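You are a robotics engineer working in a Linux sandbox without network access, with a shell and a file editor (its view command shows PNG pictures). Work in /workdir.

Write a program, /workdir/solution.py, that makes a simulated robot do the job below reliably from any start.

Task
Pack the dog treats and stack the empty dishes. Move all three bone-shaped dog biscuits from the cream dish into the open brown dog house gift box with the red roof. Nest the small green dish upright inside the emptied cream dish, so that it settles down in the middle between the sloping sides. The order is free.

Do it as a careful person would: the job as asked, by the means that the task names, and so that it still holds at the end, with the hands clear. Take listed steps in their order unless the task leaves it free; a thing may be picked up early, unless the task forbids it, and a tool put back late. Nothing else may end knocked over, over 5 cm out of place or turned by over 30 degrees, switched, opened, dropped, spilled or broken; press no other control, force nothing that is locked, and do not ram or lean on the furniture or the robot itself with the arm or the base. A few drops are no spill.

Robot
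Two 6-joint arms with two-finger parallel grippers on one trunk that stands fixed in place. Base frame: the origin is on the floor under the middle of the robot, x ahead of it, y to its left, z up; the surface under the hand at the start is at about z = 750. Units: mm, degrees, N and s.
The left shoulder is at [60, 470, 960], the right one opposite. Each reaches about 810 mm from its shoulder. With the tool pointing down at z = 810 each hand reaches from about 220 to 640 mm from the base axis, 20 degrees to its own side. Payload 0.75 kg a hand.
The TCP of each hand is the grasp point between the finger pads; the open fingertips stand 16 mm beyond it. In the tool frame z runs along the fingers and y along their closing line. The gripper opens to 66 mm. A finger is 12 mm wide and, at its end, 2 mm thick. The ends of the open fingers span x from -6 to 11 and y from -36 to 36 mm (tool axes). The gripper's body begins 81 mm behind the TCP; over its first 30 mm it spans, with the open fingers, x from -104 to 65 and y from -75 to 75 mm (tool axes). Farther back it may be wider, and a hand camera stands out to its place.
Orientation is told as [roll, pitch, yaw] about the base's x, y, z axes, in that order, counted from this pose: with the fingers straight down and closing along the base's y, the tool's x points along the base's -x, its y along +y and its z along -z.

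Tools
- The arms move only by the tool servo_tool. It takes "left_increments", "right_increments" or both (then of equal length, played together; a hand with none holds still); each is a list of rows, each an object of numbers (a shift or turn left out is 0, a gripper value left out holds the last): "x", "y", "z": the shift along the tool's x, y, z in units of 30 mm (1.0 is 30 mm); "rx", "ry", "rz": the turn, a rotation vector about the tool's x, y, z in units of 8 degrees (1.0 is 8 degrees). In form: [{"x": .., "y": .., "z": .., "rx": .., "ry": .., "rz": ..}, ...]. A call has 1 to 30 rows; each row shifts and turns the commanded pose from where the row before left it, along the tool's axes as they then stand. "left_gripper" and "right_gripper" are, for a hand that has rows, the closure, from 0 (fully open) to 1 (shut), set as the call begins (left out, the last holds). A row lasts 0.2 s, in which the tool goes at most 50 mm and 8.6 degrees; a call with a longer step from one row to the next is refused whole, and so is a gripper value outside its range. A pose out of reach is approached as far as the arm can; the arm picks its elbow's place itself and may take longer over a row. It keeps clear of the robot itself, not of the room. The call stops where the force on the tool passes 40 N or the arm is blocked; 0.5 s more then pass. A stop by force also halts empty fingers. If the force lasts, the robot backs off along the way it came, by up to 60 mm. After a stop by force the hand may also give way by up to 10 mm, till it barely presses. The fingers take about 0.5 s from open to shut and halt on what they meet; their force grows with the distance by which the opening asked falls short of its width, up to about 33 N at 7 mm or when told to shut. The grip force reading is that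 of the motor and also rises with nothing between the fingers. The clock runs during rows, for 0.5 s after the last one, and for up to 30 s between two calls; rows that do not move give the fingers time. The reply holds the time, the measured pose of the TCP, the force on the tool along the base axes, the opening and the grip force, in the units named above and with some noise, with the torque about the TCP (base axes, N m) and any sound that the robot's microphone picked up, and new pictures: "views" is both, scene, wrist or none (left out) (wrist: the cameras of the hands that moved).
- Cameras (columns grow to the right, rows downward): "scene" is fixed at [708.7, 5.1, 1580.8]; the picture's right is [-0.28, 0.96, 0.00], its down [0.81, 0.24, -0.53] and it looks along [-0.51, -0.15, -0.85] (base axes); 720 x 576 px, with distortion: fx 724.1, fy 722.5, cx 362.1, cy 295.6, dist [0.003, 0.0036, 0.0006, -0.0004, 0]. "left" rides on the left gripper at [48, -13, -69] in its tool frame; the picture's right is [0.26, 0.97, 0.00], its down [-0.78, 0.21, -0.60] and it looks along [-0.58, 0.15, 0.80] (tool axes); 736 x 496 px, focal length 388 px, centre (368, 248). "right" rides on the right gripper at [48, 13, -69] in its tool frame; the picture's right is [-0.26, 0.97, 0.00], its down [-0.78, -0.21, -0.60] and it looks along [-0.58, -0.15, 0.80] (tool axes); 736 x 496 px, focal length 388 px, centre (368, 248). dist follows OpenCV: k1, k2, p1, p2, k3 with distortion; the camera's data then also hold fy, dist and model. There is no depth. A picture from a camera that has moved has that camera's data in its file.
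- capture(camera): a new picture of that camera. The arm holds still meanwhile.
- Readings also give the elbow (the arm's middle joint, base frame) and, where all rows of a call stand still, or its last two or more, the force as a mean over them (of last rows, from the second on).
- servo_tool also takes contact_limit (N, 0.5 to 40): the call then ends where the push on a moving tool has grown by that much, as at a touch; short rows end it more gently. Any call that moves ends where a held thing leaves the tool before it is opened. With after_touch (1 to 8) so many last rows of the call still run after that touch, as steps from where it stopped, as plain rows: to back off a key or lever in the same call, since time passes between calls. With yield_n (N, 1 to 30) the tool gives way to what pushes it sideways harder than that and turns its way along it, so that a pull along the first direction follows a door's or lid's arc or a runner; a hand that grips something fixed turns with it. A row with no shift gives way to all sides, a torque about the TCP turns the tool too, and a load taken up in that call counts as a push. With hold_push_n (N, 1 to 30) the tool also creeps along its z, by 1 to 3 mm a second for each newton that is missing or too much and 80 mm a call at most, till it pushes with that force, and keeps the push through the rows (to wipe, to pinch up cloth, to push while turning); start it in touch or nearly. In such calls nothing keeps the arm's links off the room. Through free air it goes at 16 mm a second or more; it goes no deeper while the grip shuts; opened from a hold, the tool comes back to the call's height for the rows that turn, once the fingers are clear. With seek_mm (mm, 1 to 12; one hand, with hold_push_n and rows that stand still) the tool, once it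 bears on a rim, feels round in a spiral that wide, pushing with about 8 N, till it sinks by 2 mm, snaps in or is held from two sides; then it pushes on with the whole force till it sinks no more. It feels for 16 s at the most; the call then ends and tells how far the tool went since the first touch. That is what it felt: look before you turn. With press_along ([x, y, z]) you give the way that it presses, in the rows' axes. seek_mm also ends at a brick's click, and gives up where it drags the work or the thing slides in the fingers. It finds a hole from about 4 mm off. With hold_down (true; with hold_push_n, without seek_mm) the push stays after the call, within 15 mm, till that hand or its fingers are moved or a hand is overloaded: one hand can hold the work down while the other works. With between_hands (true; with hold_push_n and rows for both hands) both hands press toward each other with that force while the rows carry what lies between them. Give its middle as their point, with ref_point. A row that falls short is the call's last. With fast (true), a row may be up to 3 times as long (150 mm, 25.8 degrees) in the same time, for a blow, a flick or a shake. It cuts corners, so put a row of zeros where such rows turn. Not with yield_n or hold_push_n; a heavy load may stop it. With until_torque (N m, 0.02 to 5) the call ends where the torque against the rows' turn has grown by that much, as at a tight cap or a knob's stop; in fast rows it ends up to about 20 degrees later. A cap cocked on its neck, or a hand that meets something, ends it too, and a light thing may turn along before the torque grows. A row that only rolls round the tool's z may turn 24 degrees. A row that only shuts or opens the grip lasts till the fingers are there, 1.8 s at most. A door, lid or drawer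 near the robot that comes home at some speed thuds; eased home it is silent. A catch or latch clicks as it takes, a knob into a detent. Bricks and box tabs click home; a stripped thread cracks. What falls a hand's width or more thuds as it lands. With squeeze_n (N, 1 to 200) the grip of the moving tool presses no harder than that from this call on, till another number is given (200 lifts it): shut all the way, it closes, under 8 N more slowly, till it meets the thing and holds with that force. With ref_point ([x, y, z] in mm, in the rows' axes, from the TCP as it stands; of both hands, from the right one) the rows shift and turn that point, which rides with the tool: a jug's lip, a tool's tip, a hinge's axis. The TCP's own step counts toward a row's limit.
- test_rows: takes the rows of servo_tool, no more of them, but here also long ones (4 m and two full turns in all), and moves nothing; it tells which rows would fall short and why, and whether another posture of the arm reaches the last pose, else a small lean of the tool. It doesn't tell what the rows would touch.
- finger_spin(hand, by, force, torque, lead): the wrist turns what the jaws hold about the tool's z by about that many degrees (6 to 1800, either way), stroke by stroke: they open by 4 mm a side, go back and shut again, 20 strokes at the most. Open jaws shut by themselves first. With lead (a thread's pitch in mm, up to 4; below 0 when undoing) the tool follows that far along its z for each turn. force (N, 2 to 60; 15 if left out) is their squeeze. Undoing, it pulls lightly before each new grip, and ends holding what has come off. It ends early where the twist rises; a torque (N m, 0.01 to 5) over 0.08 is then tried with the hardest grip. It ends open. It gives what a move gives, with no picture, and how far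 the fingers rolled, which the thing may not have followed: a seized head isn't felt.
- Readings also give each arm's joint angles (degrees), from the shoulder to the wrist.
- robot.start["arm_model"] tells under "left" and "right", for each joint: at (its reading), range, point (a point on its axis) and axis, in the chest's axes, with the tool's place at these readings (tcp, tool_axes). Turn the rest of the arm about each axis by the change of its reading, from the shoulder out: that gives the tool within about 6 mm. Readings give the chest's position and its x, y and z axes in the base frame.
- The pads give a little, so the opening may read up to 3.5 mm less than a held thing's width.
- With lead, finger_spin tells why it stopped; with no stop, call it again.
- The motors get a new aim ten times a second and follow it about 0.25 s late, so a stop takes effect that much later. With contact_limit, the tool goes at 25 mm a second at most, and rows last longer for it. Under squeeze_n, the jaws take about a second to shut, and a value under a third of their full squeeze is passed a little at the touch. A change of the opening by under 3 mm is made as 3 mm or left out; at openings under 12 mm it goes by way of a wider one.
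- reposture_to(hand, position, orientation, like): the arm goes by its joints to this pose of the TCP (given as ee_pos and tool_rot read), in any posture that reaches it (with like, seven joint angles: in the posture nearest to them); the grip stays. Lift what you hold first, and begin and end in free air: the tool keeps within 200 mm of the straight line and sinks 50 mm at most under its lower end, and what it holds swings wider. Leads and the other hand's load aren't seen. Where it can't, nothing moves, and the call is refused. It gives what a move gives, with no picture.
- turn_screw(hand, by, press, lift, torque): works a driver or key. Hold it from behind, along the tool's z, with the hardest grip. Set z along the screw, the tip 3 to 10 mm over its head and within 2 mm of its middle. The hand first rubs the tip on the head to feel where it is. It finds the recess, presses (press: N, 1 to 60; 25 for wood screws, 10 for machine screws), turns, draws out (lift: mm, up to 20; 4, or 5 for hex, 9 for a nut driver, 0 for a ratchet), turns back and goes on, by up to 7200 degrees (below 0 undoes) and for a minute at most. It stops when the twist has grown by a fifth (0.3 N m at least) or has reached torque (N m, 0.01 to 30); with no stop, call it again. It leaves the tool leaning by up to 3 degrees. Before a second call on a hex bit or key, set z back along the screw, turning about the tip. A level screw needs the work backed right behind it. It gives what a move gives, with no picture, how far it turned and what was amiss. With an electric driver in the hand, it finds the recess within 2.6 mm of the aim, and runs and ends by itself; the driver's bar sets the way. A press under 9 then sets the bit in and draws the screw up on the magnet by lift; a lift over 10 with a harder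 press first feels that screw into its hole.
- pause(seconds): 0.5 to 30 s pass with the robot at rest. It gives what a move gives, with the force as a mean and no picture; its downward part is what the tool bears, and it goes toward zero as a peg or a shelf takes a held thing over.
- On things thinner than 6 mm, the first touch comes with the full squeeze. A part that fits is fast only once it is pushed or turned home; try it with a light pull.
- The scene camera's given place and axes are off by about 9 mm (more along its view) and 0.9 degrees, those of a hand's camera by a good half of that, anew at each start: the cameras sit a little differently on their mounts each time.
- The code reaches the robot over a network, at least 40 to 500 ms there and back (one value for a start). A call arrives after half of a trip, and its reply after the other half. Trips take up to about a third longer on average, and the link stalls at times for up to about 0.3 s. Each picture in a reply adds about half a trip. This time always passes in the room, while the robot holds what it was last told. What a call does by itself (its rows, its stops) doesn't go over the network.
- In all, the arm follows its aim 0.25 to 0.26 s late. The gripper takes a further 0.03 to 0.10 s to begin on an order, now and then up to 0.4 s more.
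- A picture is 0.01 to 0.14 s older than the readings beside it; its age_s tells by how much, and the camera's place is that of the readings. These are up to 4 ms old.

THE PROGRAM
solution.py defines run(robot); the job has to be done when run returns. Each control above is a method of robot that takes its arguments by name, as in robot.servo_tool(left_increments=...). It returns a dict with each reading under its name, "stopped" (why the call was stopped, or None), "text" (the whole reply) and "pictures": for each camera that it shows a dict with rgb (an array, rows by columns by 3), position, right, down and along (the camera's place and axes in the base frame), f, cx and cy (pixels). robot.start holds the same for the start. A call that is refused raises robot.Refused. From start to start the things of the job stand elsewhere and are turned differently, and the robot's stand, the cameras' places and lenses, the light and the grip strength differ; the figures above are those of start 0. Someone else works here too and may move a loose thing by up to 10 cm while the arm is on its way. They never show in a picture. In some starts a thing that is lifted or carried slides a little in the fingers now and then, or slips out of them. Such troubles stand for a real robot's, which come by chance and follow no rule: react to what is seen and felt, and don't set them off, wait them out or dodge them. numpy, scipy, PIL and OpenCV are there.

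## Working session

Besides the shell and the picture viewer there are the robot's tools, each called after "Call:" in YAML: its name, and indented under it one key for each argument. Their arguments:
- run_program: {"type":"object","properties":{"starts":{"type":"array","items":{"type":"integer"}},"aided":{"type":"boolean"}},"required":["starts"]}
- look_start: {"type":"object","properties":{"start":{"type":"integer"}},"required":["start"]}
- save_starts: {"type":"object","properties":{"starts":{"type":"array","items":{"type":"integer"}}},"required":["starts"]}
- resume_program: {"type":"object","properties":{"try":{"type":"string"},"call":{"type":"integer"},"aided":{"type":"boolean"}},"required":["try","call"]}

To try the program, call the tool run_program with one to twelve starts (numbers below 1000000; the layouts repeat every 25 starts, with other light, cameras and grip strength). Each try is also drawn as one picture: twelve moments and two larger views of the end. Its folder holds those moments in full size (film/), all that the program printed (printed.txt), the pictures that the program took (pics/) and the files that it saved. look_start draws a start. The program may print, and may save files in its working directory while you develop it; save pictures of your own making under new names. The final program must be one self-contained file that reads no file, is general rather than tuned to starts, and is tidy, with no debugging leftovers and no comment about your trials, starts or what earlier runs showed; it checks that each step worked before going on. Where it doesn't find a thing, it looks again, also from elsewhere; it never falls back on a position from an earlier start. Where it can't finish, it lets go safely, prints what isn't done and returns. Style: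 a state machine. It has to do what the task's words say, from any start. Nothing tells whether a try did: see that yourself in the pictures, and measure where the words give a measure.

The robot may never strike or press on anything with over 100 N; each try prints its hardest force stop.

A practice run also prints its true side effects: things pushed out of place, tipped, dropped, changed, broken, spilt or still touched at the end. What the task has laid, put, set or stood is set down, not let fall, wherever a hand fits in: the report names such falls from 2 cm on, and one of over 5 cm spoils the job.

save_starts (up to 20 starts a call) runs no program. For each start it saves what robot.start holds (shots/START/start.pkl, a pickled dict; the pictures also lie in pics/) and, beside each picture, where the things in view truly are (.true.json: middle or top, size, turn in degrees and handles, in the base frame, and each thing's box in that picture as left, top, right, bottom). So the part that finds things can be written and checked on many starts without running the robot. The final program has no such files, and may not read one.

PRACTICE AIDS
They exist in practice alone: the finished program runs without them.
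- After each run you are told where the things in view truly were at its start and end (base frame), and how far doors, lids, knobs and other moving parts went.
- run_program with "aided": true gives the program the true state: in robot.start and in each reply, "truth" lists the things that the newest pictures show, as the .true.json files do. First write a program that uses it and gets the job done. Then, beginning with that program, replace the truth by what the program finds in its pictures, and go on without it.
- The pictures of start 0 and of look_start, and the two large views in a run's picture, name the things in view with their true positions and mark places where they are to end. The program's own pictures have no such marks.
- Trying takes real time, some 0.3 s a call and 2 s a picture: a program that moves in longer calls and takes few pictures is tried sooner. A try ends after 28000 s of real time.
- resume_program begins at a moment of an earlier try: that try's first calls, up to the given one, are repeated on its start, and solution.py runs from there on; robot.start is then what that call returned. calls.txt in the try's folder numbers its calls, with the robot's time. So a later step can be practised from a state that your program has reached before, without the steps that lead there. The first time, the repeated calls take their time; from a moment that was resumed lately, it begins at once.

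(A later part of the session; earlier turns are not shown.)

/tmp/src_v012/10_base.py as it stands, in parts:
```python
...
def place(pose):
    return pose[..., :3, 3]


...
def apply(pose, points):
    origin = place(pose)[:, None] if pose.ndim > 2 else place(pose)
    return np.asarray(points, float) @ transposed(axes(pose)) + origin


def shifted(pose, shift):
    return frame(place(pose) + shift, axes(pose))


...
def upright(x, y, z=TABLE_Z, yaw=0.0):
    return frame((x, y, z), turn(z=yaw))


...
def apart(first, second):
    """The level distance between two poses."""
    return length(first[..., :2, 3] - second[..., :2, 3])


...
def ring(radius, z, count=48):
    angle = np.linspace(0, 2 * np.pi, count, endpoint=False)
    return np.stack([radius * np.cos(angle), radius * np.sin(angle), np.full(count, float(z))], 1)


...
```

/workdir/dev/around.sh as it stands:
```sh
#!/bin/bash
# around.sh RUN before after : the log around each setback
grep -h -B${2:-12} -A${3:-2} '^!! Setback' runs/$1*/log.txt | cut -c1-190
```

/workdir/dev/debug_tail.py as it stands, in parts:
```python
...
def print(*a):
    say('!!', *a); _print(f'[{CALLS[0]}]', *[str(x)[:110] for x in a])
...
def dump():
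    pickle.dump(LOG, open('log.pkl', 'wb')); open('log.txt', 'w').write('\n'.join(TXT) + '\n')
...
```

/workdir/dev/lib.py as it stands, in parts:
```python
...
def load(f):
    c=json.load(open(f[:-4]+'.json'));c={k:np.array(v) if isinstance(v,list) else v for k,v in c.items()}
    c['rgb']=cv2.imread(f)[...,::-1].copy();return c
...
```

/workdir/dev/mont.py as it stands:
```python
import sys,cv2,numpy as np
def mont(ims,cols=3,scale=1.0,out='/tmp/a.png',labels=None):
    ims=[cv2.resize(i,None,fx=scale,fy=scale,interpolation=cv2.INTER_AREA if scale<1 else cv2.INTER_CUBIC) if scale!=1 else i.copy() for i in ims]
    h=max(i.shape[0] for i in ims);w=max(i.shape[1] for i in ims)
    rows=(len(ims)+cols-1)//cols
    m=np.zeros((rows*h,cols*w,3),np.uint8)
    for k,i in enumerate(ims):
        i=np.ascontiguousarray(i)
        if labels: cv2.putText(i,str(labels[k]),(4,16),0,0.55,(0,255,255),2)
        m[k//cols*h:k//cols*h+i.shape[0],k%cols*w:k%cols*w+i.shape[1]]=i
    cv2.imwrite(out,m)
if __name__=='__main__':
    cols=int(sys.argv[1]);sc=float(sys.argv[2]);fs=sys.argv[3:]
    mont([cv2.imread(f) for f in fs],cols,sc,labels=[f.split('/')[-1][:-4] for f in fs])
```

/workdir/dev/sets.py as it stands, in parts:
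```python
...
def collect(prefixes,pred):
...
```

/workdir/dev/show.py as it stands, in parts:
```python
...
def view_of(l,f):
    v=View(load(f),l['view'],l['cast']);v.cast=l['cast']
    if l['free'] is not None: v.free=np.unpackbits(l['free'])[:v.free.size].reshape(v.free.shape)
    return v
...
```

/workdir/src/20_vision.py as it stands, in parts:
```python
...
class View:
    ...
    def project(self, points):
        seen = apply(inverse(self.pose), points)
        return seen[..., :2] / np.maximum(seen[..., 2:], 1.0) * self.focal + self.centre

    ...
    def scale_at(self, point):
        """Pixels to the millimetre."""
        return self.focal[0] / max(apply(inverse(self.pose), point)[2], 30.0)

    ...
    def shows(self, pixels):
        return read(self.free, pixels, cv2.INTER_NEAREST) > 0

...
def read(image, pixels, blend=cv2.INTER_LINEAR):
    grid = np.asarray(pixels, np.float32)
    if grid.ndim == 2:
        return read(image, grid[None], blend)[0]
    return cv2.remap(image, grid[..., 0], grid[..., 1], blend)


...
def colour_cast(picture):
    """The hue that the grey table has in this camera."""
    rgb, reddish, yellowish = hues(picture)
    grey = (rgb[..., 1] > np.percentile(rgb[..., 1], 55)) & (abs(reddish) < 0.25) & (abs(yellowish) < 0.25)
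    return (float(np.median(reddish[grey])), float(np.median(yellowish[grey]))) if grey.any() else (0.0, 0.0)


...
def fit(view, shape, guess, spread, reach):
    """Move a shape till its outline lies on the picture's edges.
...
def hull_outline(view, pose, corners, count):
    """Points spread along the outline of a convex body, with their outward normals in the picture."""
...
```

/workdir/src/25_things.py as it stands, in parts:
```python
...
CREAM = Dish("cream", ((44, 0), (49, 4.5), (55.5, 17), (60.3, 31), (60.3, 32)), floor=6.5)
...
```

View /tmp/a.png

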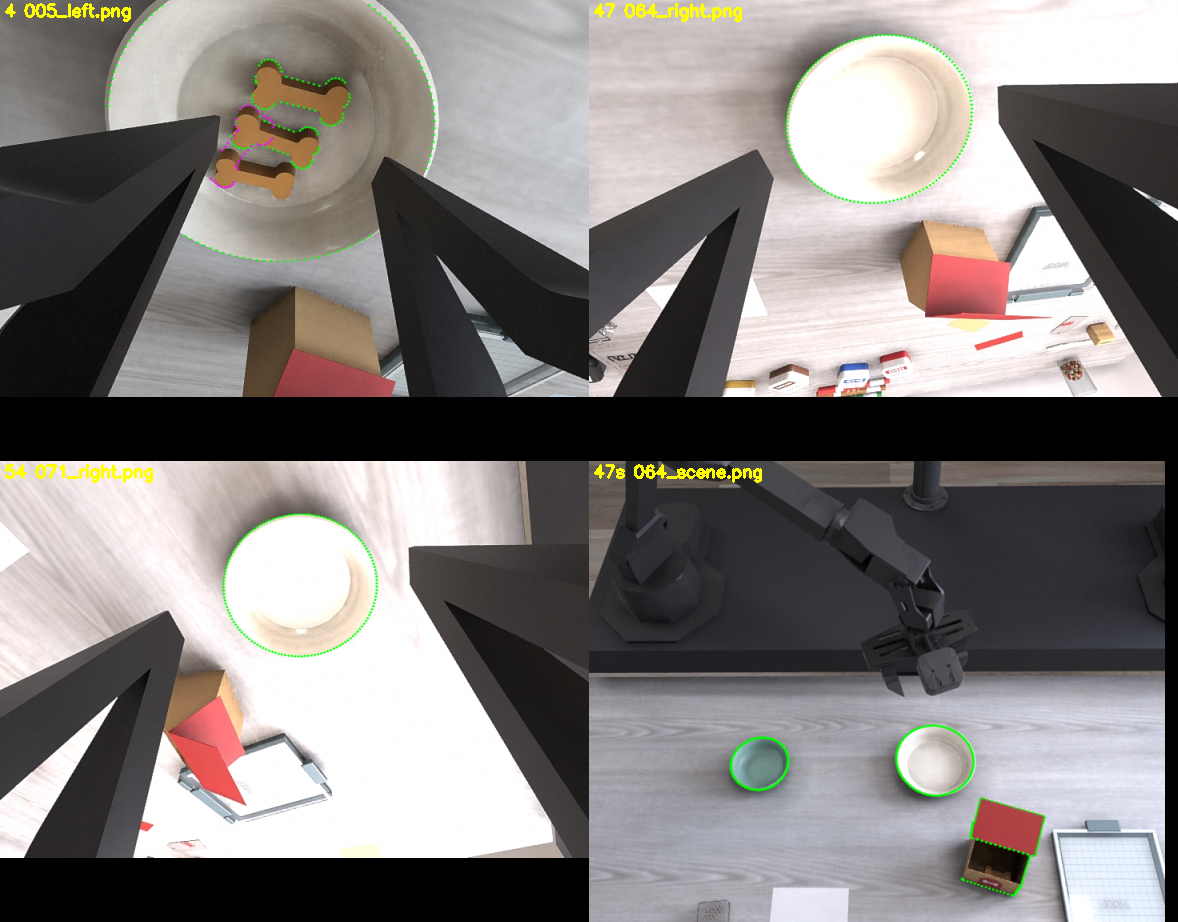

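```bash
cd /workdir; grep -E '^(##|!!)|truth|BISCUIT' runs/015_start34/log.txt | cut -c1-150 | sed -n '8,90p'
```

```text
      found BISCUIT [291.   36.8 760. ]  yaw 81.3 tilt 0.0 sup 1.00 shown 1.00
      found BISCUIT [312.2  31.  760.2]  yaw 87.4 tilt 0.0 sup 1.00 shown 1.00
      found BISCUIT [271.4  44.2 756.8]  yaw 87.4 tilt 0.0 sup 0.97 shown 1.00
      found BISCUIT [315.   31.9 755. ]  yaw 86.3 tilt 0.0 sup 0.96 shown 1.00
      found BISCUIT [293.2  38.  755.8]  yaw 80.4 tilt 0.0 sup 0.95 shown 1.00
      found BISCUIT [271.2  43.9 757. ]  yaw 87.4 tilt 0.0 sup 0.98 shown 1.00
      found BISCUIT [314.7  31.6 755.4]  yaw 86.3 tilt 0.0 sup 0.96 shown 1.00
      found BISCUIT [293.   37.7 756.1]  yaw 80.3 tilt 0.0 sup 0.95 shown 1.00
## take_biscuit
   truth {'dog biscu': [(279.0, 53.0, 761.0, -87.0, 0), (300.0, 54.0, 761.0, -96.0, 0), (322.0, 49.0, 762.0, -90.0, 0)], 'treat dis': [(300.0, 54.0, 7
   truth {'dog biscu': [(279.0, 54.0, 807.0, -87.0, 0), (300.0, 54.0, 761.0, -96.0, 0), (322.0, 49.0, 761.0, -90.0, 0)]}
      AGAIN FAILED x5 BISCUIT [272.9  43.5 802.6] d [ 1.2 -0.1 -0.1] yaw 83.2 tilt 0.1 sup 0.51 shown 0.78
## reach_box
   truth {'dog biscu': [(559.0, 84.0, 912.0, -7.0, 29), (300.0, 54.0, 761.0, -96.0, 0), (322.0, 49.0, 761.0, -90.0, 0)]}
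!! FAULT 34 ('reach_box', 0, 0.62)
   truth {'dog biscu': [(568.0, 82.0, 754.0, 10.0, 0), (300.0, 54.0, 761.0, -96.0, 0), (322.0, 49.0, 761.0, -90.0, 0)]}
!! Setback: the left arm stopped: the held thing left the tool
## recover
## survey
      scene BISCUIT [288.5  41.3 758.3]  yaw 84.7 tilt 0.0 sup 0.93 shown 1.00
      scene BISCUIT [310.5  36.6 758.4]  yaw 89.5 tilt 0.0 sup 0.90 shown 1.00
      scene BISCUIT [561.2  67.4 754.5]  yaw 10.3 tilt 0.0 sup 1.00 shown 0.52
      scene BISCUIT [299.6  52.4 758.3]  yaw 157.8 tilt 0.0 sup 0.69 shown 1.00
## reach_biscuit
      found BISCUIT [304.6  39.8 760.3]  yaw 85.8 tilt 0.0 sup 0.98 shown 1.00
      found BISCUIT [283.6  45.7 760.3]  yaw 79.7 tilt 0.0 sup 0.96 shown 1.00
      found BISCUIT [292.9  42.8 756.7]  yaw 78.7 tilt 0.0 sup 0.98 shown 1.00
      found BISCUIT [314.6  36.1 755.7]  yaw 84.6 tilt 0.0 sup 0.95 shown 1.00
      found BISCUIT [293.6  43.  757.2]  yaw 78.9 tilt 0.0 sup 1.00 shown 1.00
      found BISCUIT [315.2  36.3 756.4]  yaw 84.7 tilt 0.0 sup 0.98 shown 1.00
## take_biscuit
   truth {'dog biscu': [(568.0, 82.0, 754.0, 10.0, 0), (300.0, 53.0, 761.0, -96.0, 0), (322.0, 48.0, 761.0, -90.0, 0)]}
   truth {'dog biscu': [(568.0, 82.0, 754.0, 10.0, 0), (300.0, 53.0, 762.0, -95.0, 0), (323.0, 52.0, 761.0, -90.0, 0)], 'treat dis': [(301.0, 59.0, 76
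   truth {'dog biscu': [(568.0, 82.0, 754.0, 10.0, 0), (298.0, 55.0, 802.0, -95.0, 1), (323.0, 52.0, 761.0, -90.0, 0)]}
      again x1 BISCUIT [293.8  44.7 797.7] d [ 0.6  0.2 -0.7] yaw 78.8 tilt 1.4 sup 0.98 shown 0.77
## reach_box
   truth {'dog biscu': [(568.0, 82.0, 754.0, 10.0, 0), (592.0, 85.0, 891.0, 1.0, 32), (323.0, 52.0, 761.0, -90.0, 0)]}
      again x1 BISCUIT [586.2  72.1 892.4] d [-0.1  0.3 -0.3] yaw 175.9 tilt 31.9 sup 0.98 shown 0.76
   truth {'dog biscu': [(568.0, 82.0, 754.0, 10.0, 0), (591.0, 80.0, 893.0, 0.0, 31), (323.0, 52.0, 761.0, -90.0, 0)]}
      again x1 BISCUIT [585.   67.8 894.7] d [-0.2  0.3 -0.2] yaw 174.7 tilt 30.7 sup 0.91 shown 0.74
   truth {'dog biscu': [(568.0, 82.0, 754.0, 10.0, 0), (606.0, 68.0, 868.0, 0.0, 31), (323.0, 52.0, 761.0, -90.0, 0)]}
      again x1 BISCUIT [600.5  56.5 869.5] d [-0.2  0.2  0. ] yaw 174.4 tilt 31.3 sup 0.88 shown 0.74
## release_biscuit
   truth {'dog biscu': [(568.0, 82.0, 754.0, 10.0, 0), (610.0, 71.0, 859.0, -1.0, 31), (323.0, 52.0, 761.0, -90.0, 0)]}
   truth {'dog biscu': [(568.0, 82.0, 754.0, 10.0, 0), (617.0, 68.0, 849.0, -1.0, 31), (323.0, 52.0, 761.0, -90.0, 0)]}
   truth {'dog biscu': [(568.0, 82.0, 754.0, 10.0, 0), (617.0, 65.0, 755.0, -6.0, 0), (323.0, 52.0, 761.0, -90.0, 0)]}
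      found BISCUIT [559.2  73.6 755.1]  yaw 5.5 tilt 7.3 sup 0.90 shown 1.00
!! Setback: a biscuit lies beside the box
## recover
## survey
      scene BISCUIT [304.1  47.6 757.3]  yaw 89.7 tilt 0.0 sup 1.00 shown 1.00
      scene BISCUIT [554.9  75.  754.5]  yaw 10.3 tilt 0.0 sup 1.00 shown 0.52
## reach_biscuit
      found BISCUIT [311.9  39.5 760.4]  yaw 86.4 tilt 0.0 sup 1.00 shown 1.00
      found BISCUIT [315.5  40.4 757.9]  yaw 84.4 tilt 0.0 sup 1.00 shown 1.00
## take_biscuit
   truth {'dog biscu': [(568.0, 82.0, 754.0, 10.0, 0), (617.0, 65.0, 755.0, -6.0, 0), (323.0, 52.0, 762.0, -89.0, 0)], 'treat dis': [(301.0, 60.0, 766
   truth {'dog biscu': [(568.0, 82.0, 754.0, 10.0, 0), (617.0, 65.0, 755.0, -6.0, 0), (320.0, 54.0, 803.0, -90.0, 1)]}
      again x1 BISCUIT [315.6  43.1 799.5] d [ 0.9  0.4 -0.8] yaw 84.3 tilt 1.0 sup 1.00 shown 0.77
## reach_box
   truth {'dog biscu': [(568.0, 82.0, 754.0, 10.0, 0), (617.0, 65.0, 755.0, -6.0, 0), (585.0, 80.0, 891.0, -178.0, 33)]}
      again x1 BISCUIT [579.6  64.6 893.1] d [ 0.6 -0.7 -0.1] yaw -3.5 tilt 31.5 sup 0.93 shown 0.77
   truth {'dog biscu': [(568.0, 82.0, 754.0, 10.0, 0), (617.0, 65.0, 755.0, -6.0, 0), (601.0, 74.0, 867.0, -178.0, 34)]}
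      again x1 BISCUIT [595.2  59.1 870.1] d [ 0.6 -0.7 -0.1] yaw -3.4 tilt 32.6 sup 0.95 shown 0.77
## release_biscuit
   truth {'dog biscu': [(568.0, 82.0, 754.0, 10.0, 0), (617.0, 65.0, 755.0, -6.0, 0), (607.0, 73.0, 859.0, -178.0, 33)]}
   truth {'dog biscu': [(568.0, 82.0, 754.0, 10.0, 0), (617.0, 65.0, 755.0, -6.0, 0), (612.0, 70.0, 849.0, -178.0, 33)]}
   truth {'dog biscu': [(568.0, 82.0, 754.0, 10.0, 0), (617.0, 65.0, 755.0, -6.0, 0), (638.0, 97.0, 759.0, 74.0, 90)]}
      found BISCUIT [560.2  69.8 754.7]  yaw 5.9 tilt 0.0 sup 1.00 shown 0.41
!! Setback: a biscuit lies beside the box
## recover
## survey
      scene BISCUIT [561.4  68.5 754.5]  yaw 9.9 tilt 0.0 sup 1.00 shown 0.41
## reach_biscuit
      found BISCUIT [559.8  71.1 753.9]  yaw 6.1 tilt 0.0 sup 0.99 shown 0.83
   truth {'dog biscu': [(496.0, 50.0, 755.0, 7.0, 0), (617.0, 65.0, 755.0, -6.0, 0), (638.0, 97.0, 759.0, 74.0, 90)]}
!! Setback: the biscuit is no longer where it was
## recover
## survey
   truth {'dog biscu': [(494.0, 49.0, 754.0, 7.0, 0), (617.0, 65.0, 755.0, -6.0, 0), (638.0, 97.0, 759.0, 74.0, 90)]}
      scene BISCUIT [486.4  35.5 754.5]  yaw 6.8 tilt 0.0 sup 0.99 shown 1.00
## reach_biscuit
      found BISCUIT [487.7  41.6 753.5]  yaw 4.2 tilt 0.0 sup 1.00 shown 1.00
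```

```bash
cd /workdir; dev/around.sh 015_start25 5 0 | cut -c1-160; echo; dev/around.sh 015_start28 4 0 | tail -5| cut -c1-160; echo; dev/around.sh 015_start29 5 0 | tail -6| cut -c1-160; echo;  dev/around.sh 015_start32 5 0 | head -6| cut -c1-160; echo; dev/around.sh 015_start35 5 0 | cut -c1-160;  echo; dev/around.sh 015_start31 7 1 | tail -9| cut -c1-160
```

```text
   truth {'dog biscu': [(279.0, 9.0, 761.0, -87.0, 0), (437.0, -54.0, 902.0, -145.0, 10), (323.0, 1.0, 761.0, -88.0, 0)]}
[9] t=30 r to [439.  -57.8 914.4] err [-0.7  1.5 -0.9] rot 0.1 q [45. 41. 57.  8. 77. 97.] F [-17. -16.  -2.] op 35.6 9.9
!! FAULT 25 ('reach_box', 0, 0.5)
   TEXT None ['heard: thud']
   truth {'dog biscu': [(279.0, 9.0, 761.0, -87.0, 0), (426.0, -88.0, 754.0, -65.0, 0), (323.0, 1.0, 761.0, -88.0, 0)]}
!! Setback: the right arm stopped: the held thing left the tool
--
[35] t=105 r to [496.9 -76.3 824.7] err [0.2 0.3 2.2] rot 0.2 q [ 38.  50.  57.  13.  65. 110.] F [3. 2. 5.] op 35.6 9.8
   truth {'dog biscu': [(498.0, -71.0, 755.0, -167.0, 0), (426.0, -88.0, 754.0, -65.0, 0), (496.0, -66.0, 764.0, -154.0, 0)]}
[37] t=110 r to [498.4 -94.2 896.6] err [-0.9 -0.9 -4.1] rot 0.7 q [ 36.  44.  55.  13.  73. 110.] F [-1.  1. -8.] op 44.4 0.0
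      again x1 BOX [490.7 -54.2 749.7] d [-0.8  1.8 -1.3] yaw 13.1 tilt 1.1 sup 0.89 shown 0.71
      found BISCUIT [425.4 -86.2 754.3]  yaw 116.7 tilt 0.0 sup 1.00 shown 0.47
!! Setback: a biscuit lies beside the box
--
   truth {'bead dish': [(299.0, 10.0, 804.0, 160.0, 0)]}
[84] t=249 r to [293.  -29.8 820.4] err [-0.1 -0.5 -0.9] rot 0.3 q [ 60.  29. 100.  10.  32.  66.] F [ -7. -14.   2.] op 2.8 33.0
      again x1 GREEN [298.   11.8 789.6] d [-1.3  0.5  0.2] yaw -63.8 tilt 0.4 sup 1.00 shown 0.39
      load True [ 5.4 29.8 42.1] z [ -0.1  18.9 -54.1] depth 14.2
      AGAIN FAILED x7 CREAM [298.5  10.1 751.2] d [ 0.7 -2.2  1.2] yaw -0.0 tilt 0.1 sup 0.72 shown 0.17
!! Setback: the cream dish is no longer where it was

   plan cost 37 at [ 368.8 -226.3  778.1] lean 22 opening 24 standoffs [45]
   truth {'bead dish': [(466.0, -300.0, 765.0, 101.0, 0)]}
[74] t=260 r to [ 358.4 -213.   819.8] err [-0.3  5.4  1. ] rot 0.4 q [ 50.  23. 108. -21.  54.  26.] F [0. 2. 6.] op 25.5 0.1
      AGAIN FAILED x7 GREEN [ 389.  -271.6  750.6] d [-3.3 -8.6  0.6] yaw -0.0 tilt 0.3 sup 0.03 shown 0.77
!! Setback: the green dish is no longer where it was

      found GREEN [ 367.9 -151.3  750.1]  yaw 4.4 tilt 1.4 sup 0.93 shown 1.00
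   plan cost 38 at [ 327.8 -132.6  778.1] lean 22 opening 24 standoffs [45]
   truth {'bead dish': [(428.0, -120.0, 765.0, 64.0, 0)]}
[57] t=176 r to [ 312.  -126.8  819.8] err [0.9 1.8 0.5] rot 0.5 q [ 65.  26. 106. -32.  49.  16.] F [1. 4. 5.] op 24.1 0.0
      AGAIN FAILED x7 GREEN [ 359.9 -162.9  749.9] d [ -7.3 -11.7  -0.1] yaw -0.0 tilt 0.2 sup 0.02 shown 0.61
!! Setback: the green dish is no longer where it was

      found GREEN [ 302.9 -157.9  748.6]  yaw -0.3 tilt 1.3 sup 0.98 shown 1.00
   plan cost 38 at [ 295.1 -114.9  778.1] lean 22 opening 24 standoffs [45]
   truth {'bead dish': [(368.0, -135.0, 765.0, 99.0, 0)]}
[43] t=123 r to [291.  -98.6 819.8] err [-0.   2.8  0.8] rot 0.6 q [ 65.  38.  83. -16.  75.  57.] F [2. 5. 5.] op 23.5 0.1
      AGAIN FAILED x7 GREEN [ 300.8 -159.3  750.1] d [-0.9 -1.4  0.1] yaw -0.0 tilt 0.1 sup 0.05 shown 0.80
!! Setback: the green dish is no longer where it was

      found GREEN [ 337.9 -155.2  750.1]  yaw 0.2 tilt 1.7 sup 0.98 shown 1.00
   plan cost 45 at [ 324.3 -114.5  778.1] lean 22 opening 24 standoffs [45]
   truth {'bead dish': [(399.0, -105.0, 765.0, -143.0, 0)]}
[47] t=130 l to [320.2 -98.1 819.8] err [ 0.4 -0.4 -1.1] rot 0.4 q [-63.  49.  62.  -8.  46. 107.] F [-10.  19.   4.] op 23.7 0.1
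      AGAIN FAILED x7 GREEN [ 344.4 -169.7  751.4] d [  5.7 -14.2   1.4] yaw 0.0 tilt 0.4 sup 0.06 shown 0.71
!! Setback: the green dish is no longer where it was
--
   truth {'bead dish': [(373.0, -18.0, 808.0, -121.0, 2)]}
[59] t=164 l to [325.9 -15.7 819.1] err [ 0.2 -2.2  1.7] rot 0.7 q [-67.  42.  75.  21.  53.  15.] F [  9. -20.  -5.] op 1.9 33.3
!! FAULT 35 ('centre_dish', 0, 0.62)
   truth {'bead dish': [(364.0, -34.0, 790.0, -151.0, 22)]}
   truth {'bead dish': [(375.0, -24.0, 801.0, -123.0, 7)]}
!! Setback: the left arm stopped: the held thing left the tool
--
   truth {'bead dish': [(341.0, 489.0, 1025.0, -26.0, 23)]}
## check_dishes
   TEXT stopped in row 11 (left hand): the held thing left the tool; the commanded pose is now the measured one ['heard: thud']
   truth {'bead dish': [(248.0, 136.0, 765.0, -69.0, 1)]}
[64] t=178 l to [ 345.4  128.1 1023.3] err [ 37.  102.7  17.5] rot 21.9 q [-42.   2.  93.  12.  77.  12.] F [ 1. -1.  0.] op 0.0 26.0
!! Setback: the left arm stopped: stopped in row 11 (left hand): the held thing left the tool; the commanded pose is now the measured one

   truth {'bead dish': [(336.0, -103.0, 798.0, 37.0, 3)]}
!! Setback: the right arm stopped: the held thing left the tool
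## recover
## survey
   TEXT stopped in row 23 (right hand): the held thing left the tool; the commanded pose is now the measured one ['heard: thud']
   truth {'bead dish': [(364.0, -376.0, 765.0, 0.0, 0)]}
[57] t=163 r to [ 340. -450. 1060.] err [14.9 23.4 -1.9] rot 3.2 q [  9. -13. 104.  -0.  87.   6.] F [ 0. -1.  0.] op 0.0 22.8
!! Setback: the right arm stopped: stopped in row 23 (right hand): the held thing left the tool; the commanded pose is now the measured one
## recover
```

Call:
save_starts:
  starts: [400,401,402,403,404,405,406,407,408,409,410,411,412,413,414,415,416,417,418,419]

```text
shots/400: start.pkl, pics/000_scene.true.json, pics/000_right.true.json, pics/000_left.true.json
shots/401: start.pkl, pics/000_scene.true.json, pics/000_right.true.json, pics/000_left.true.json
shots/402: start.pkl, pics/000_scene.true.json, pics/000_right.true.json, pics/000_left.true.json
shots/403: start.pkl, pics/000_scene.true.json, pics/000_right.true.json, pics/000_left.true.json
shots/404: start.pkl, pics/000_scene.true.json, pics/000_right.true.json, pics/000_left.true.json
shots/405: start.pkl, pics/000_scene.true.json, pics/000_right.true.json, pics/000_left.true.json
shots/406: start.pkl, pics/000_scene.true.json, pics/000_right.true.json, pics/000_left.true.json
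shots/407: start.pkl, pics/000_scene.true.json, pics/000_right.true.json, pics/000_left.true.json
shots/408: start.pkl, pics/000_scene.true.json, pics/000_right.true.json, pics/000_left.true.json
shots/409: start.pkl, pics/000_scene.true.json, pics/000_right.true.json, pics/000_left.true.json
shots/410: start.pkl, pics/000_scene.true.json, pics/000_right.true.json, pics/000_left.true.json
shots/411: start.pkl, pics/000_scene.true.json, pics/000_right.true.json, pics/000_left.true.json
shots/412: start.pkl, pics/000_scene.true.json, pics/000_right.true.json, pics/000_left.true.json
shots/413: start.pkl, pics/000_scene.true.json, pics/000_right.true.json, pics/000_left.true.json
shots/414: start.pkl, pics/000_scene.true.json, pics/000_right.true.json, pics/000_left.true.json
shots/415: start.pkl, pics/000_scene.true.json, pics/000_right.true.json, pics/000_left.true.json
shots/416: start.pkl, pics/000_scene.true.json, pics/000_right.true.json, pics/000_left.true.json
shots/417: start.pkl, pics/000_scene.true.json, pics/000_right.true.json, pics/000_left.true.json
shots/418: start.pkl, pics/000_scene.true.json, pics/000_right.true.json, pics/000_left.true.json
shots/419: start.pkl, pics/000_scene.true.json, pics/000_right.true.json, pics/000_left.true.json
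```

```bash
cd /workdir; python3 -m dev.show 015_start25 1 1 84; cat dev/sets.py; ls shots | wc -l; df -h . | tail -1
```

```text
"""collect logged close-up fits"""
from dev.show import *
import re
def truth_by_call(run):
    out={};cur={}
    for l in open(run+'/log.txt'):
        if l.startswith('   truth'): cur={**cur,**eval(l[9:])}
        m=re.match(r'\[(\d+)\]',l)
        if m: out[int(m[1])]=dict(cur)
    return out
def collect(prefixes,pred):
    rows=[]
    for pre in prefixes:
        for run in sorted(glob.glob(f'runs/{pre}*')):
            L=[l for l in pickle.load(open(run+'/log.pkl','rb')) if l['kind']=='fit' and not l['scene'] and pred(l)]
            if not L: continue
            P=pics(run);T=truth_by_call(run)
            for c in sorted({l['call'] for l in L}):
                ls=[l for l in L if l['call']==c];b=max(ls,key=lambda l:l['support']*np.sqrt(l['shown']))
                rows.append(dict(b,guess=ls[0]['guess'],run=run[5:],file=P[b['key']],truth=T.get(c,{})))
    return rows
if __name__=='__main__':
    pre=sys.argv[1:]
    S=dict(held=collect(pre,lambda l:l['name']=='GREEN' and l['spread'][3]==7),near=collect(pre,lambda l:l['name']=='GREEN' and l['spread'][0]==6),
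           cream=collect(pre,lambda l:l['name']=='CREAM' and l['spread'][0]==6),hover=collect(pre,lambda l:l['name']=='BISCUIT' and l['spread'][2]==4 and l['spread'][0]==5))
    pickle.dump(S,open('/tmp/sets.pkl','wb'));print({k:len(v) for k,v in S.items()})
60
/dev/vda        252G  3.9G   78G   5% /
```

View /tmp/a.png

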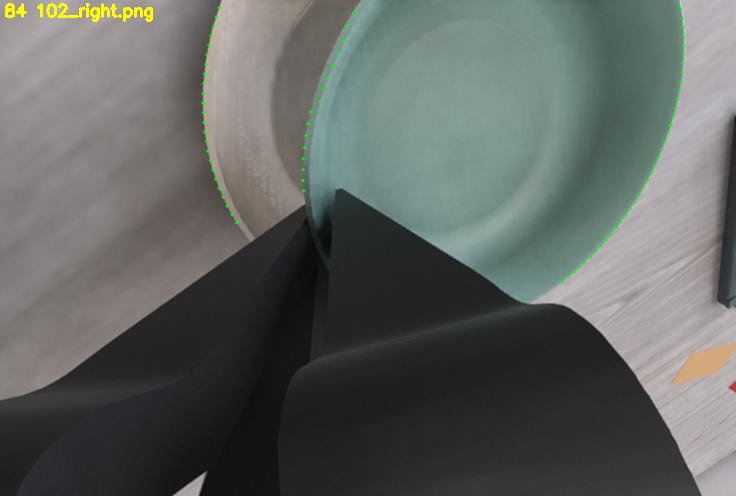

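```bash
cd /workdir; cat > dev/t_again.py <<'E'
"""close-up cream fits: true ones and ones started at a place that the dish has left"""
from dev.sets import *
from multiprocessing import Pool
def stats(v,pose,shape=CREAM):
    points, normals = hull_outline(v, pose, shape.corners, 140)
    around = v.project(apply(pose, points)) + 5 * v.scale_at(place(pose)) * normals
    wall = v.project(apply(pose, ring(shape.radius - 4.5, shape.height - 1.5, 140)))
    w, a = (read(v.colours[shape.colour], each)[v.shows(each)] for each in (wall, around))
    return (np.median(w),np.median(a)) if min(len(w),len(a))>3 else (np.nan,np.nan)
def one(r):
    v=view_of(r,r['file']);out=[];rnd=np.random.default_rng(r['call'])
    t=r['truth'].get('treat dis')
    if not t or apart(upright(*t[0][:2]),r['guess'])>25: return []
    for k in range(5):
        a=rnd.uniform(0,6.3);d=rnd.uniform(28,100)*(k>0);g=shifted(r['guess'],(d*np.cos(a),d*np.sin(a),0))
        b=fit(v,CREAM,g,r['spread'],7)
        for s in ring(10,0,6):
            if b.support<.85: b=max(b,fit(v,CREAM,shifted(g,s),r['spread'],7),key=merit)
        out.append((r['run'],r['call'],k,r['spread'][3],b.support,b.shown,apart(b.pose,g),apart(b.pose,r['pose']),*stats(v,b.pose),place(b.pose)[2]-750))
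    return out
if __name__=='__main__':
    R=collect(sys.argv[1:],lambda l:l['name']=='CREAM' and l['spread'][0]==6)
    with Pool(2) as p: O=sum(p.map(one,R),[])
    pickle.dump(O,open('/tmp/again.pkl','wb'))
E
time python3 -m dev.t_again 013 014 015
cat > dev/x.py <<'E'
import pickle,numpy as np
np.set_printoptions(precision=2,suppress=True,linewidth=200)
O=pickle.load(open('/tmp/again.pkl','rb'));A=np.array([o[2:] for o in O],float)
for held in (0.5,1.5):
    t=(A[:,0]==0)&(A[:,1]==held);f=(A[:,0]>0)&(A[:,1]==held)&(A[:,5]>6)
    print('held' if held==.5 else 'free',t.sum(),f.sum())
    for n,c in (('sup',2),('shown',3),('moved',4),('wall',6),('around',7),('z',8)): print(n,np.nanpercentile(A[t,c],[0,2,10,50,90,98,100]))
    print('contrast',np.nanpercentile(A[t,6]-A[t,7],[0,2,10,50]))
    k=f&(A[:,2]>.5)&(A[:,3]>.07)&(A[:,4]<25)
    for i in np.where(k)[0]: print('  false',O[i][:2],A[i,2:])
E
python3 -m dev.x
```

```text
held 80 318
sup [0.54 0.61 0.69 0.92 1.   1.   1.  ]
shown [0.1  0.1  0.16 0.21 0.31 0.39 0.53]
moved [ 0.3   0.31  0.9   3.4   7.27 12.47 14.85]
wall [0.68 0.72 0.8  0.87 0.9  0.99 0.99]
around [0.   0.   0.08 0.35 0.63 0.78 0.79]
z [-6.05 -2.64 -1.23  1.09  3.28  4.5   4.86]
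contrast [0.05 0.16 0.26 0.53]
  false ('013_start117', 69) [ 0.53  0.09  8.91 88.51  0.27  0.37 -2.59]
  false ('014_start124', 59) [  0.74   0.08  11.54 106.33   0.22   0.26   2.21]
  false ('015_start33', 67) [ 0.64  0.12 16.82 85.16  0.58  0.   -2.81]
free 137 537
sup [0.76 0.77 0.82 0.91 0.99 1.   1.  ]
shown [0.31 0.33 0.37 0.48 0.74 0.76 0.77]
moved [ 0.05  0.22  0.53  2.27  4.78  8.12 10.3 ]
wall [0.41 0.52 0.73 0.83 0.87 0.88 0.91]
around [0.   0.01 0.09 0.21 0.31 0.37 0.4 ]
z [-4.29 -3.75 -2.39  0.88  3.05  4.65  5.86]
contrast [0.27 0.33 0.5  0.62]
real	0m55.389s
user	1m17.884s
sys	0m2.718s
```

Call:
save_starts:
  starts: [420,421,422,423,424,425,426,427,428,429,430,431,432,433,434,435,436,437,438,439]

```text
shots/420: start.pkl, pics/000_scene.true.json, pics/000_right.true.json, pics/000_left.true.json
shots/421: start.pkl, pics/000_scene.true.json, pics/000_right.true.json, pics/000_left.true.json
shots/422: start.pkl, pics/000_scene.true.json, pics/000_right.true.json, pics/000_left.true.json
shots/423: start.pkl, pics/000_scene.true.json, pics/000_right.true.json, pics/000_left.true.json
shots/424: start.pkl, pics/000_scene.true.json, pics/000_right.true.json, pics/000_left.true.json
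shots/425: start.pkl, pics/000_scene.true.json, pics/000_right.true.json, pics/000_left.true.json
shots/426: start.pkl, pics/000_scene.true.json, pics/000_right.true.json, pics/000_left.true.json
shots/427: start.pkl, pics/000_scene.true.json, pics/000_right.true.json, pics/000_left.true.json
shots/428: start.pkl, pics/000_scene.true.json, pics/000_right.true.json, pics/000_left.true.json
shots/429: start.pkl, pics/000_scene.true.json, pics/000_right.true.json, pics/000_left.true.json
shots/430: start.pkl, pics/000_scene.true.json, pics/000_right.true.json, pics/000_left.true.json
shots/431: start.pkl, pics/000_scene.true.json, pics/000_right.true.json, pics/000_left.true.json
shots/432: start.pkl, pics/000_scene.true.json, pics/000_right.true.json, pics/000_left.true.json
shots/433: start.pkl, pics/000_scene.true.json, pics/000_right.true.json, pics/000_left.true.json
shots/434: start.pkl, pics/000_scene.true.json, pics/000_right.true.json, pics/000_left.true.json
shots/435: start.pkl, pics/000_scene.true.json, pics/000_right.true.json, pics/000_left.true.json
shots/436: start.pkl, pics/000_scene.true.json, pics/000_right.true.json, pics/000_left.true.json
shots/437: start.pkl, pics/000_scene.true.json, pics/000_right.true.json, pics/000_left.true.json
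shots/438: start.pkl, pics/000_scene.true.json, pics/000_right.true.json, pics/000_left.true.json
shots/439: start.pkl, pics/000_scene.true.json, pics/000_right.true.json, pics/000_left.true.json
```

Call:
save_starts:
  starts: [440,441,442,443,444,445,446,447,448,449,450,451,452,453,454,455,456,457,458,459]

```text
shots/440: start.pkl, pics/000_scene.true.json, pics/000_right.true.json, pics/000_left.true.json
shots/441: start.pkl, pics/000_scene.true.json, pics/000_right.true.json, pics/000_left.true.json
shots/442: start.pkl, pics/000_scene.true.json, pics/000_right.true.json, pics/000_left.true.json
shots/443: start.pkl, pics/000_scene.true.json, pics/000_right.true.json, pics/000_left.true.json
shots/444: start.pkl, pics/000_scene.true.json, pics/000_right.true.json, pics/000_left.true.json
shots/445: start.pkl, pics/000_scene.true.json, pics/000_right.true.json, pics/000_left.true.json
shots/446: start.pkl, pics/000_scene.true.json, pics/000_right.true.json, pics/000_left.true.json
shots/447: start.pkl, pics/000_scene.true.json, pics/000_right.true.json, pics/000_left.true.json
shots/448: start.pkl, pics/000_scene.true.json, pics/000_right.true.json, pics/000_left.true.json
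shots/449: start.pkl, pics/000_scene.true.json, pics/000_right.true.json, pics/000_left.true.json
shots/450: start.pkl, pics/000_scene.true.json, pics/000_right.true.json, pics/000_left.true.json
shots/451: start.pkl, pics/000_scene.true.json, pics/000_right.true.json, pics/000_left.true.json
shots/452: start.pkl, pics/000_scene.true.json, pics/000_right.true.json, pics/000_left.true.json
shots/453: start.pkl, pics/000_scene.true.json, pics/000_right.true.json, pics/000_left.true.json
shots/454: start.pkl, pics/000_scene.true.json, pics/000_right.true.json, pics/000_left.true.json
shots/455: start.pkl, pics/000_scene.true.json, pics/000_right.true.json, pics/000_left.true.json
shots/456: start.pkl, pics/000_scene.true.json, pics/000_right.true.json, pics/000_left.true.json
shots/457: start.pkl, pics/000_scene.true.json, pics/000_right.true.json, pics/000_left.true.json
shots/458: start.pkl, pics/000_scene.true.json, pics/000_right.true.json, pics/000_left.true.json
shots/459: start.pkl, pics/000_scene.true.json, pics/000_right.true.json, pics/000_left.true.json
```

Call:
save_starts:
  starts: [460,461,462,463,464,465,466,467,468,469,470,471,472,473,474,475,476,477,478,479]

```text
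shots/460: start.pkl, pics/000_scene.true.json, pics/000_right.true.json, pics/000_left.true.json
shots/461: start.pkl, pics/000_scene.true.json, pics/000_right.true.json, pics/000_left.true.json
shots/462: start.pkl, pics/000_scene.true.json, pics/000_right.true.json, pics/000_left.true.json
shots/463: start.pkl, pics/000_scene.true.json, pics/000_right.true.json, pics/000_left.true.json
shots/464: start.pkl, pics/000_scene.true.json, pics/000_right.true.json, pics/000_left.true.json
shots/465: start.pkl, pics/000_scene.true.json, pics/000_right.true.json, pics/000_left.true.json
shots/466: start.pkl, pics/000_scene.true.json, pics/000_right.true.json, pics/000_left.true.json
shots/467: start.pkl, pics/000_scene.true.json, pics/000_right.true.json, pics/000_left.true.json
shots/468: start.pkl, pics/000_scene.true.json, pics/000_right.true.json, pics/000_left.true.json
shots/469: start.pkl, pics/000_scene.true.json, pics/000_right.true.json, pics/000_left.true.json
shots/470: start.pkl, pics/000_scene.true.json, pics/000_right.true.json, pics/000_left.true.json
shots/471: start.pkl, pics/000_scene.true.json, pics/000_right.true.json, pics/000_left.true.json
shots/472: start.pkl, pics/000_scene.true.json, pics/000_right.true.json, pics/000_left.true.json
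shots/473: start.pkl, pics/000_scene.true.json, pics/000_right.true.json, pics/000_left.true.json
shots/474: start.pkl, pics/000_scene.true.json, pics/000_right.true.json, pics/000_left.true.json
shots/475: start.pkl, pics/000_scene.true.json, pics/000_right.true.json, pics/000_left.true.json
shots/476: start.pkl, pics/000_scene.true.json, pics/000_right.true.json, pics/000_left.true.json
shots/477: start.pkl, pics/000_scene.true.json, pics/000_right.true.json, pics/000_left.true.json
shots/478: start.pkl, pics/000_scene.true.json, pics/000_right.true.json, pics/000_left.true.json
shots/479: start.pkl, pics/000_scene.true.json, pics/000_right.true.json, pics/000_left.true.json
```

```bash
cd /workdir; cat dev/t_scene.py; cat > dev/t_light.py <<'E'
from dev.lib import *
rows=[]
for d in sorted(glob.glob('shots/*'),key=lambda d:int(d[6:])):
    for cam in ('scene','right','left'):
        p=load(f'{d}/pics/000_{cam}.png');rgb=p['rgb'].astype(np.float32);g=rgb[...,1]
        noise=np.median(abs(g-cv2.GaussianBlur(g,(0,0),1)))
        rows.append((int(d[6:]),cam,np.percentile(g,75),(rgb.max(2)>=250).mean(),*colour_cast(p),noise))
for name,key in (('washed',lambda r:-r[3]),('dark',lambda r:r[2]),('red',lambda r:-r[4]),('antired',lambda r:r[4]),('yellow',lambda r:-r[5]),('blue',lambda r:r[5]),('noise',lambda r:-r[6])):
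    print(name,'; '.join(f'{r[0]} {r[1]} g{r[2]:.0f} w{r[3]:.2f} c{r[4]:.2f},{r[5]:.2f} n{r[6]:.1f}' for r in sorted(rows,key=key)[:10 if name=='washed' else 5]))
E
python3 -m dev.t_light
```

```text
from dev.lib import *
for s in range(40):
    c=pickle.load(open(f'shots/{s}/start.pkl','rb'))['pictures']['scene'];T=truth(s);t0=time.time()
    v=View(c,camera_pose(c),colour_cast(c));out=f'{s:2d}'
    for n,sh in(('box',BOX),('cream',CREAM),('green',GREEN)):
        r=find(v,sh,(450,-30,750),450,(15,15,12,.7,.7,15))
        if not r: out+=f' | {n} NONE';continue
        a=r[0];out+=f' | {n} {apart(a.pose,T[n]):4.1f} '+(f'{wrap(yaw_of(a.pose)-yaw_of(T[n])):4.1f} ' if n=='box' else '')+f'{a.support:.2f} {a.shown:.2f}'
        o=[x.support for x in r if apart(x.pose,a.pose)>10 or (n=='box' and abs(wrap(yaw_of(x.pose)-yaw_of(a.pose)))>5)]
        if o: out+=f' alt{max(o):.2f}'
    r=find(v,BISCUIT,(450,-30,750),450,(5,5,3,.5,.5,15))
    out+=' | '+' '.join(f'{min(apart(a.pose,b) for b in T["bis"]):.0f}/{a.support:.2f}' for a in r)
    print(out,f'{time.time()-t0:.1f}s')
washed 453 left g242 w0.28 c0.03,-0.00 n0.9; 451 left g243 w0.26 c0.02,0.01 n0.6; 30 right g232 w0.20 c0.04,0.00 n0.9; 425 left g233 w0.20 c-0.00,-0.02 n1.4; 437 left g221 w0.16 c-0.06,-0.05 n0.6; 442 left g226 w0.15 c0.00,0.04 n0.6; 435 left g221 w0.13 c0.03,0.04 n0.7; 445 scene g204 w0.11 c0.04,0.01 n1.2; 7 left g196 w0.10 c0.11,0.05 n0.7; 446 scene g172 w0.09 c0.10,0.05 n1.1
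dark 411 scene g110 w0.00 c0.07,0.03 n1.2; 11 scene g114 w0.00 c-0.02,-0.02 n0.8; 27 right g117 w0.00 c0.05,0.02 n0.9; 28 right g117 w0.00 c-0.04,-0.00 n1.2; 417 right g117 w0.00 c0.05,0.05 n0.9
red 7 left g196 w0.10 c0.11,0.05 n0.7; 22 scene g124 w0.00 c0.10,0.04 n0.8; 9 scene g172 w0.01 c0.10,0.08 n1.6; 446 scene g172 w0.09 c0.10,0.05 n1.1; 411 left g157 w0.00 c0.09,0.03 n0.8
antired 432 scene g163 w0.00 c-0.11,-0.05 n1.1; 15 scene g158 w0.00 c-0.10,-0.09 n0.9; 467 right g160 w0.00 c-0.09,-0.07 n0.9; 1 scene g151 w0.00 c-0.08,-0.02 n1.4; 450 scene g139 w0.00 c-0.07,-0.03 n1.3
yellow 401 right g168 w0.00 c0.07,0.10 n0.7; 26 scene g131 w0.00 c0.07,0.09 n0.7; 401 left g219 w0.06 c0.06,0.09 n0.8; 401 scene g201 w0.09 c0.08,0.09 n0.7; 9 scene g172 w0.01 c0.10,0.08 n1.6
blue 15 scene g158 w0.00 c-0.10,-0.09 n0.9; 467 right g160 w0.00 c-0.09,-0.07 n0.9; 437 right g156 w0.00 c-0.07,-0.07 n0.9; 24 left g165 w0.00 c-0.02,-0.07 n1.6; 416 right g193 w0.04 c-0.02,-0.07 n0.9
noise 3 left g170 w0.00 c-0.00,-0.01 n1.7; 24 left g165 w0.00 c-0.02,-0.07 n1.6; 9 left g176 w0.00 c0.02,0.05 n1.6; 432 right g152 w0.00 c-0.01,-0.01 n1.6; 5 left g125 w0.00 c-0.06,-0.01 n1.6
```

```bash
cd /workdir; python3 - <<'E'
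import sys;sys.path.insert(0,'dev')
from mont import mont
import cv2
L=[(453,'left'),(451,'left'),(425,'left'),(437,'left'),(445,'scene'),(446,'scene')]
mont([cv2.imread(f'shots/{s}/pics/000_{c}.png') for s,c in L],3,0.6,labels=[f'{s} {c}' for s,c in L])
E
```

```text
(no output)
```

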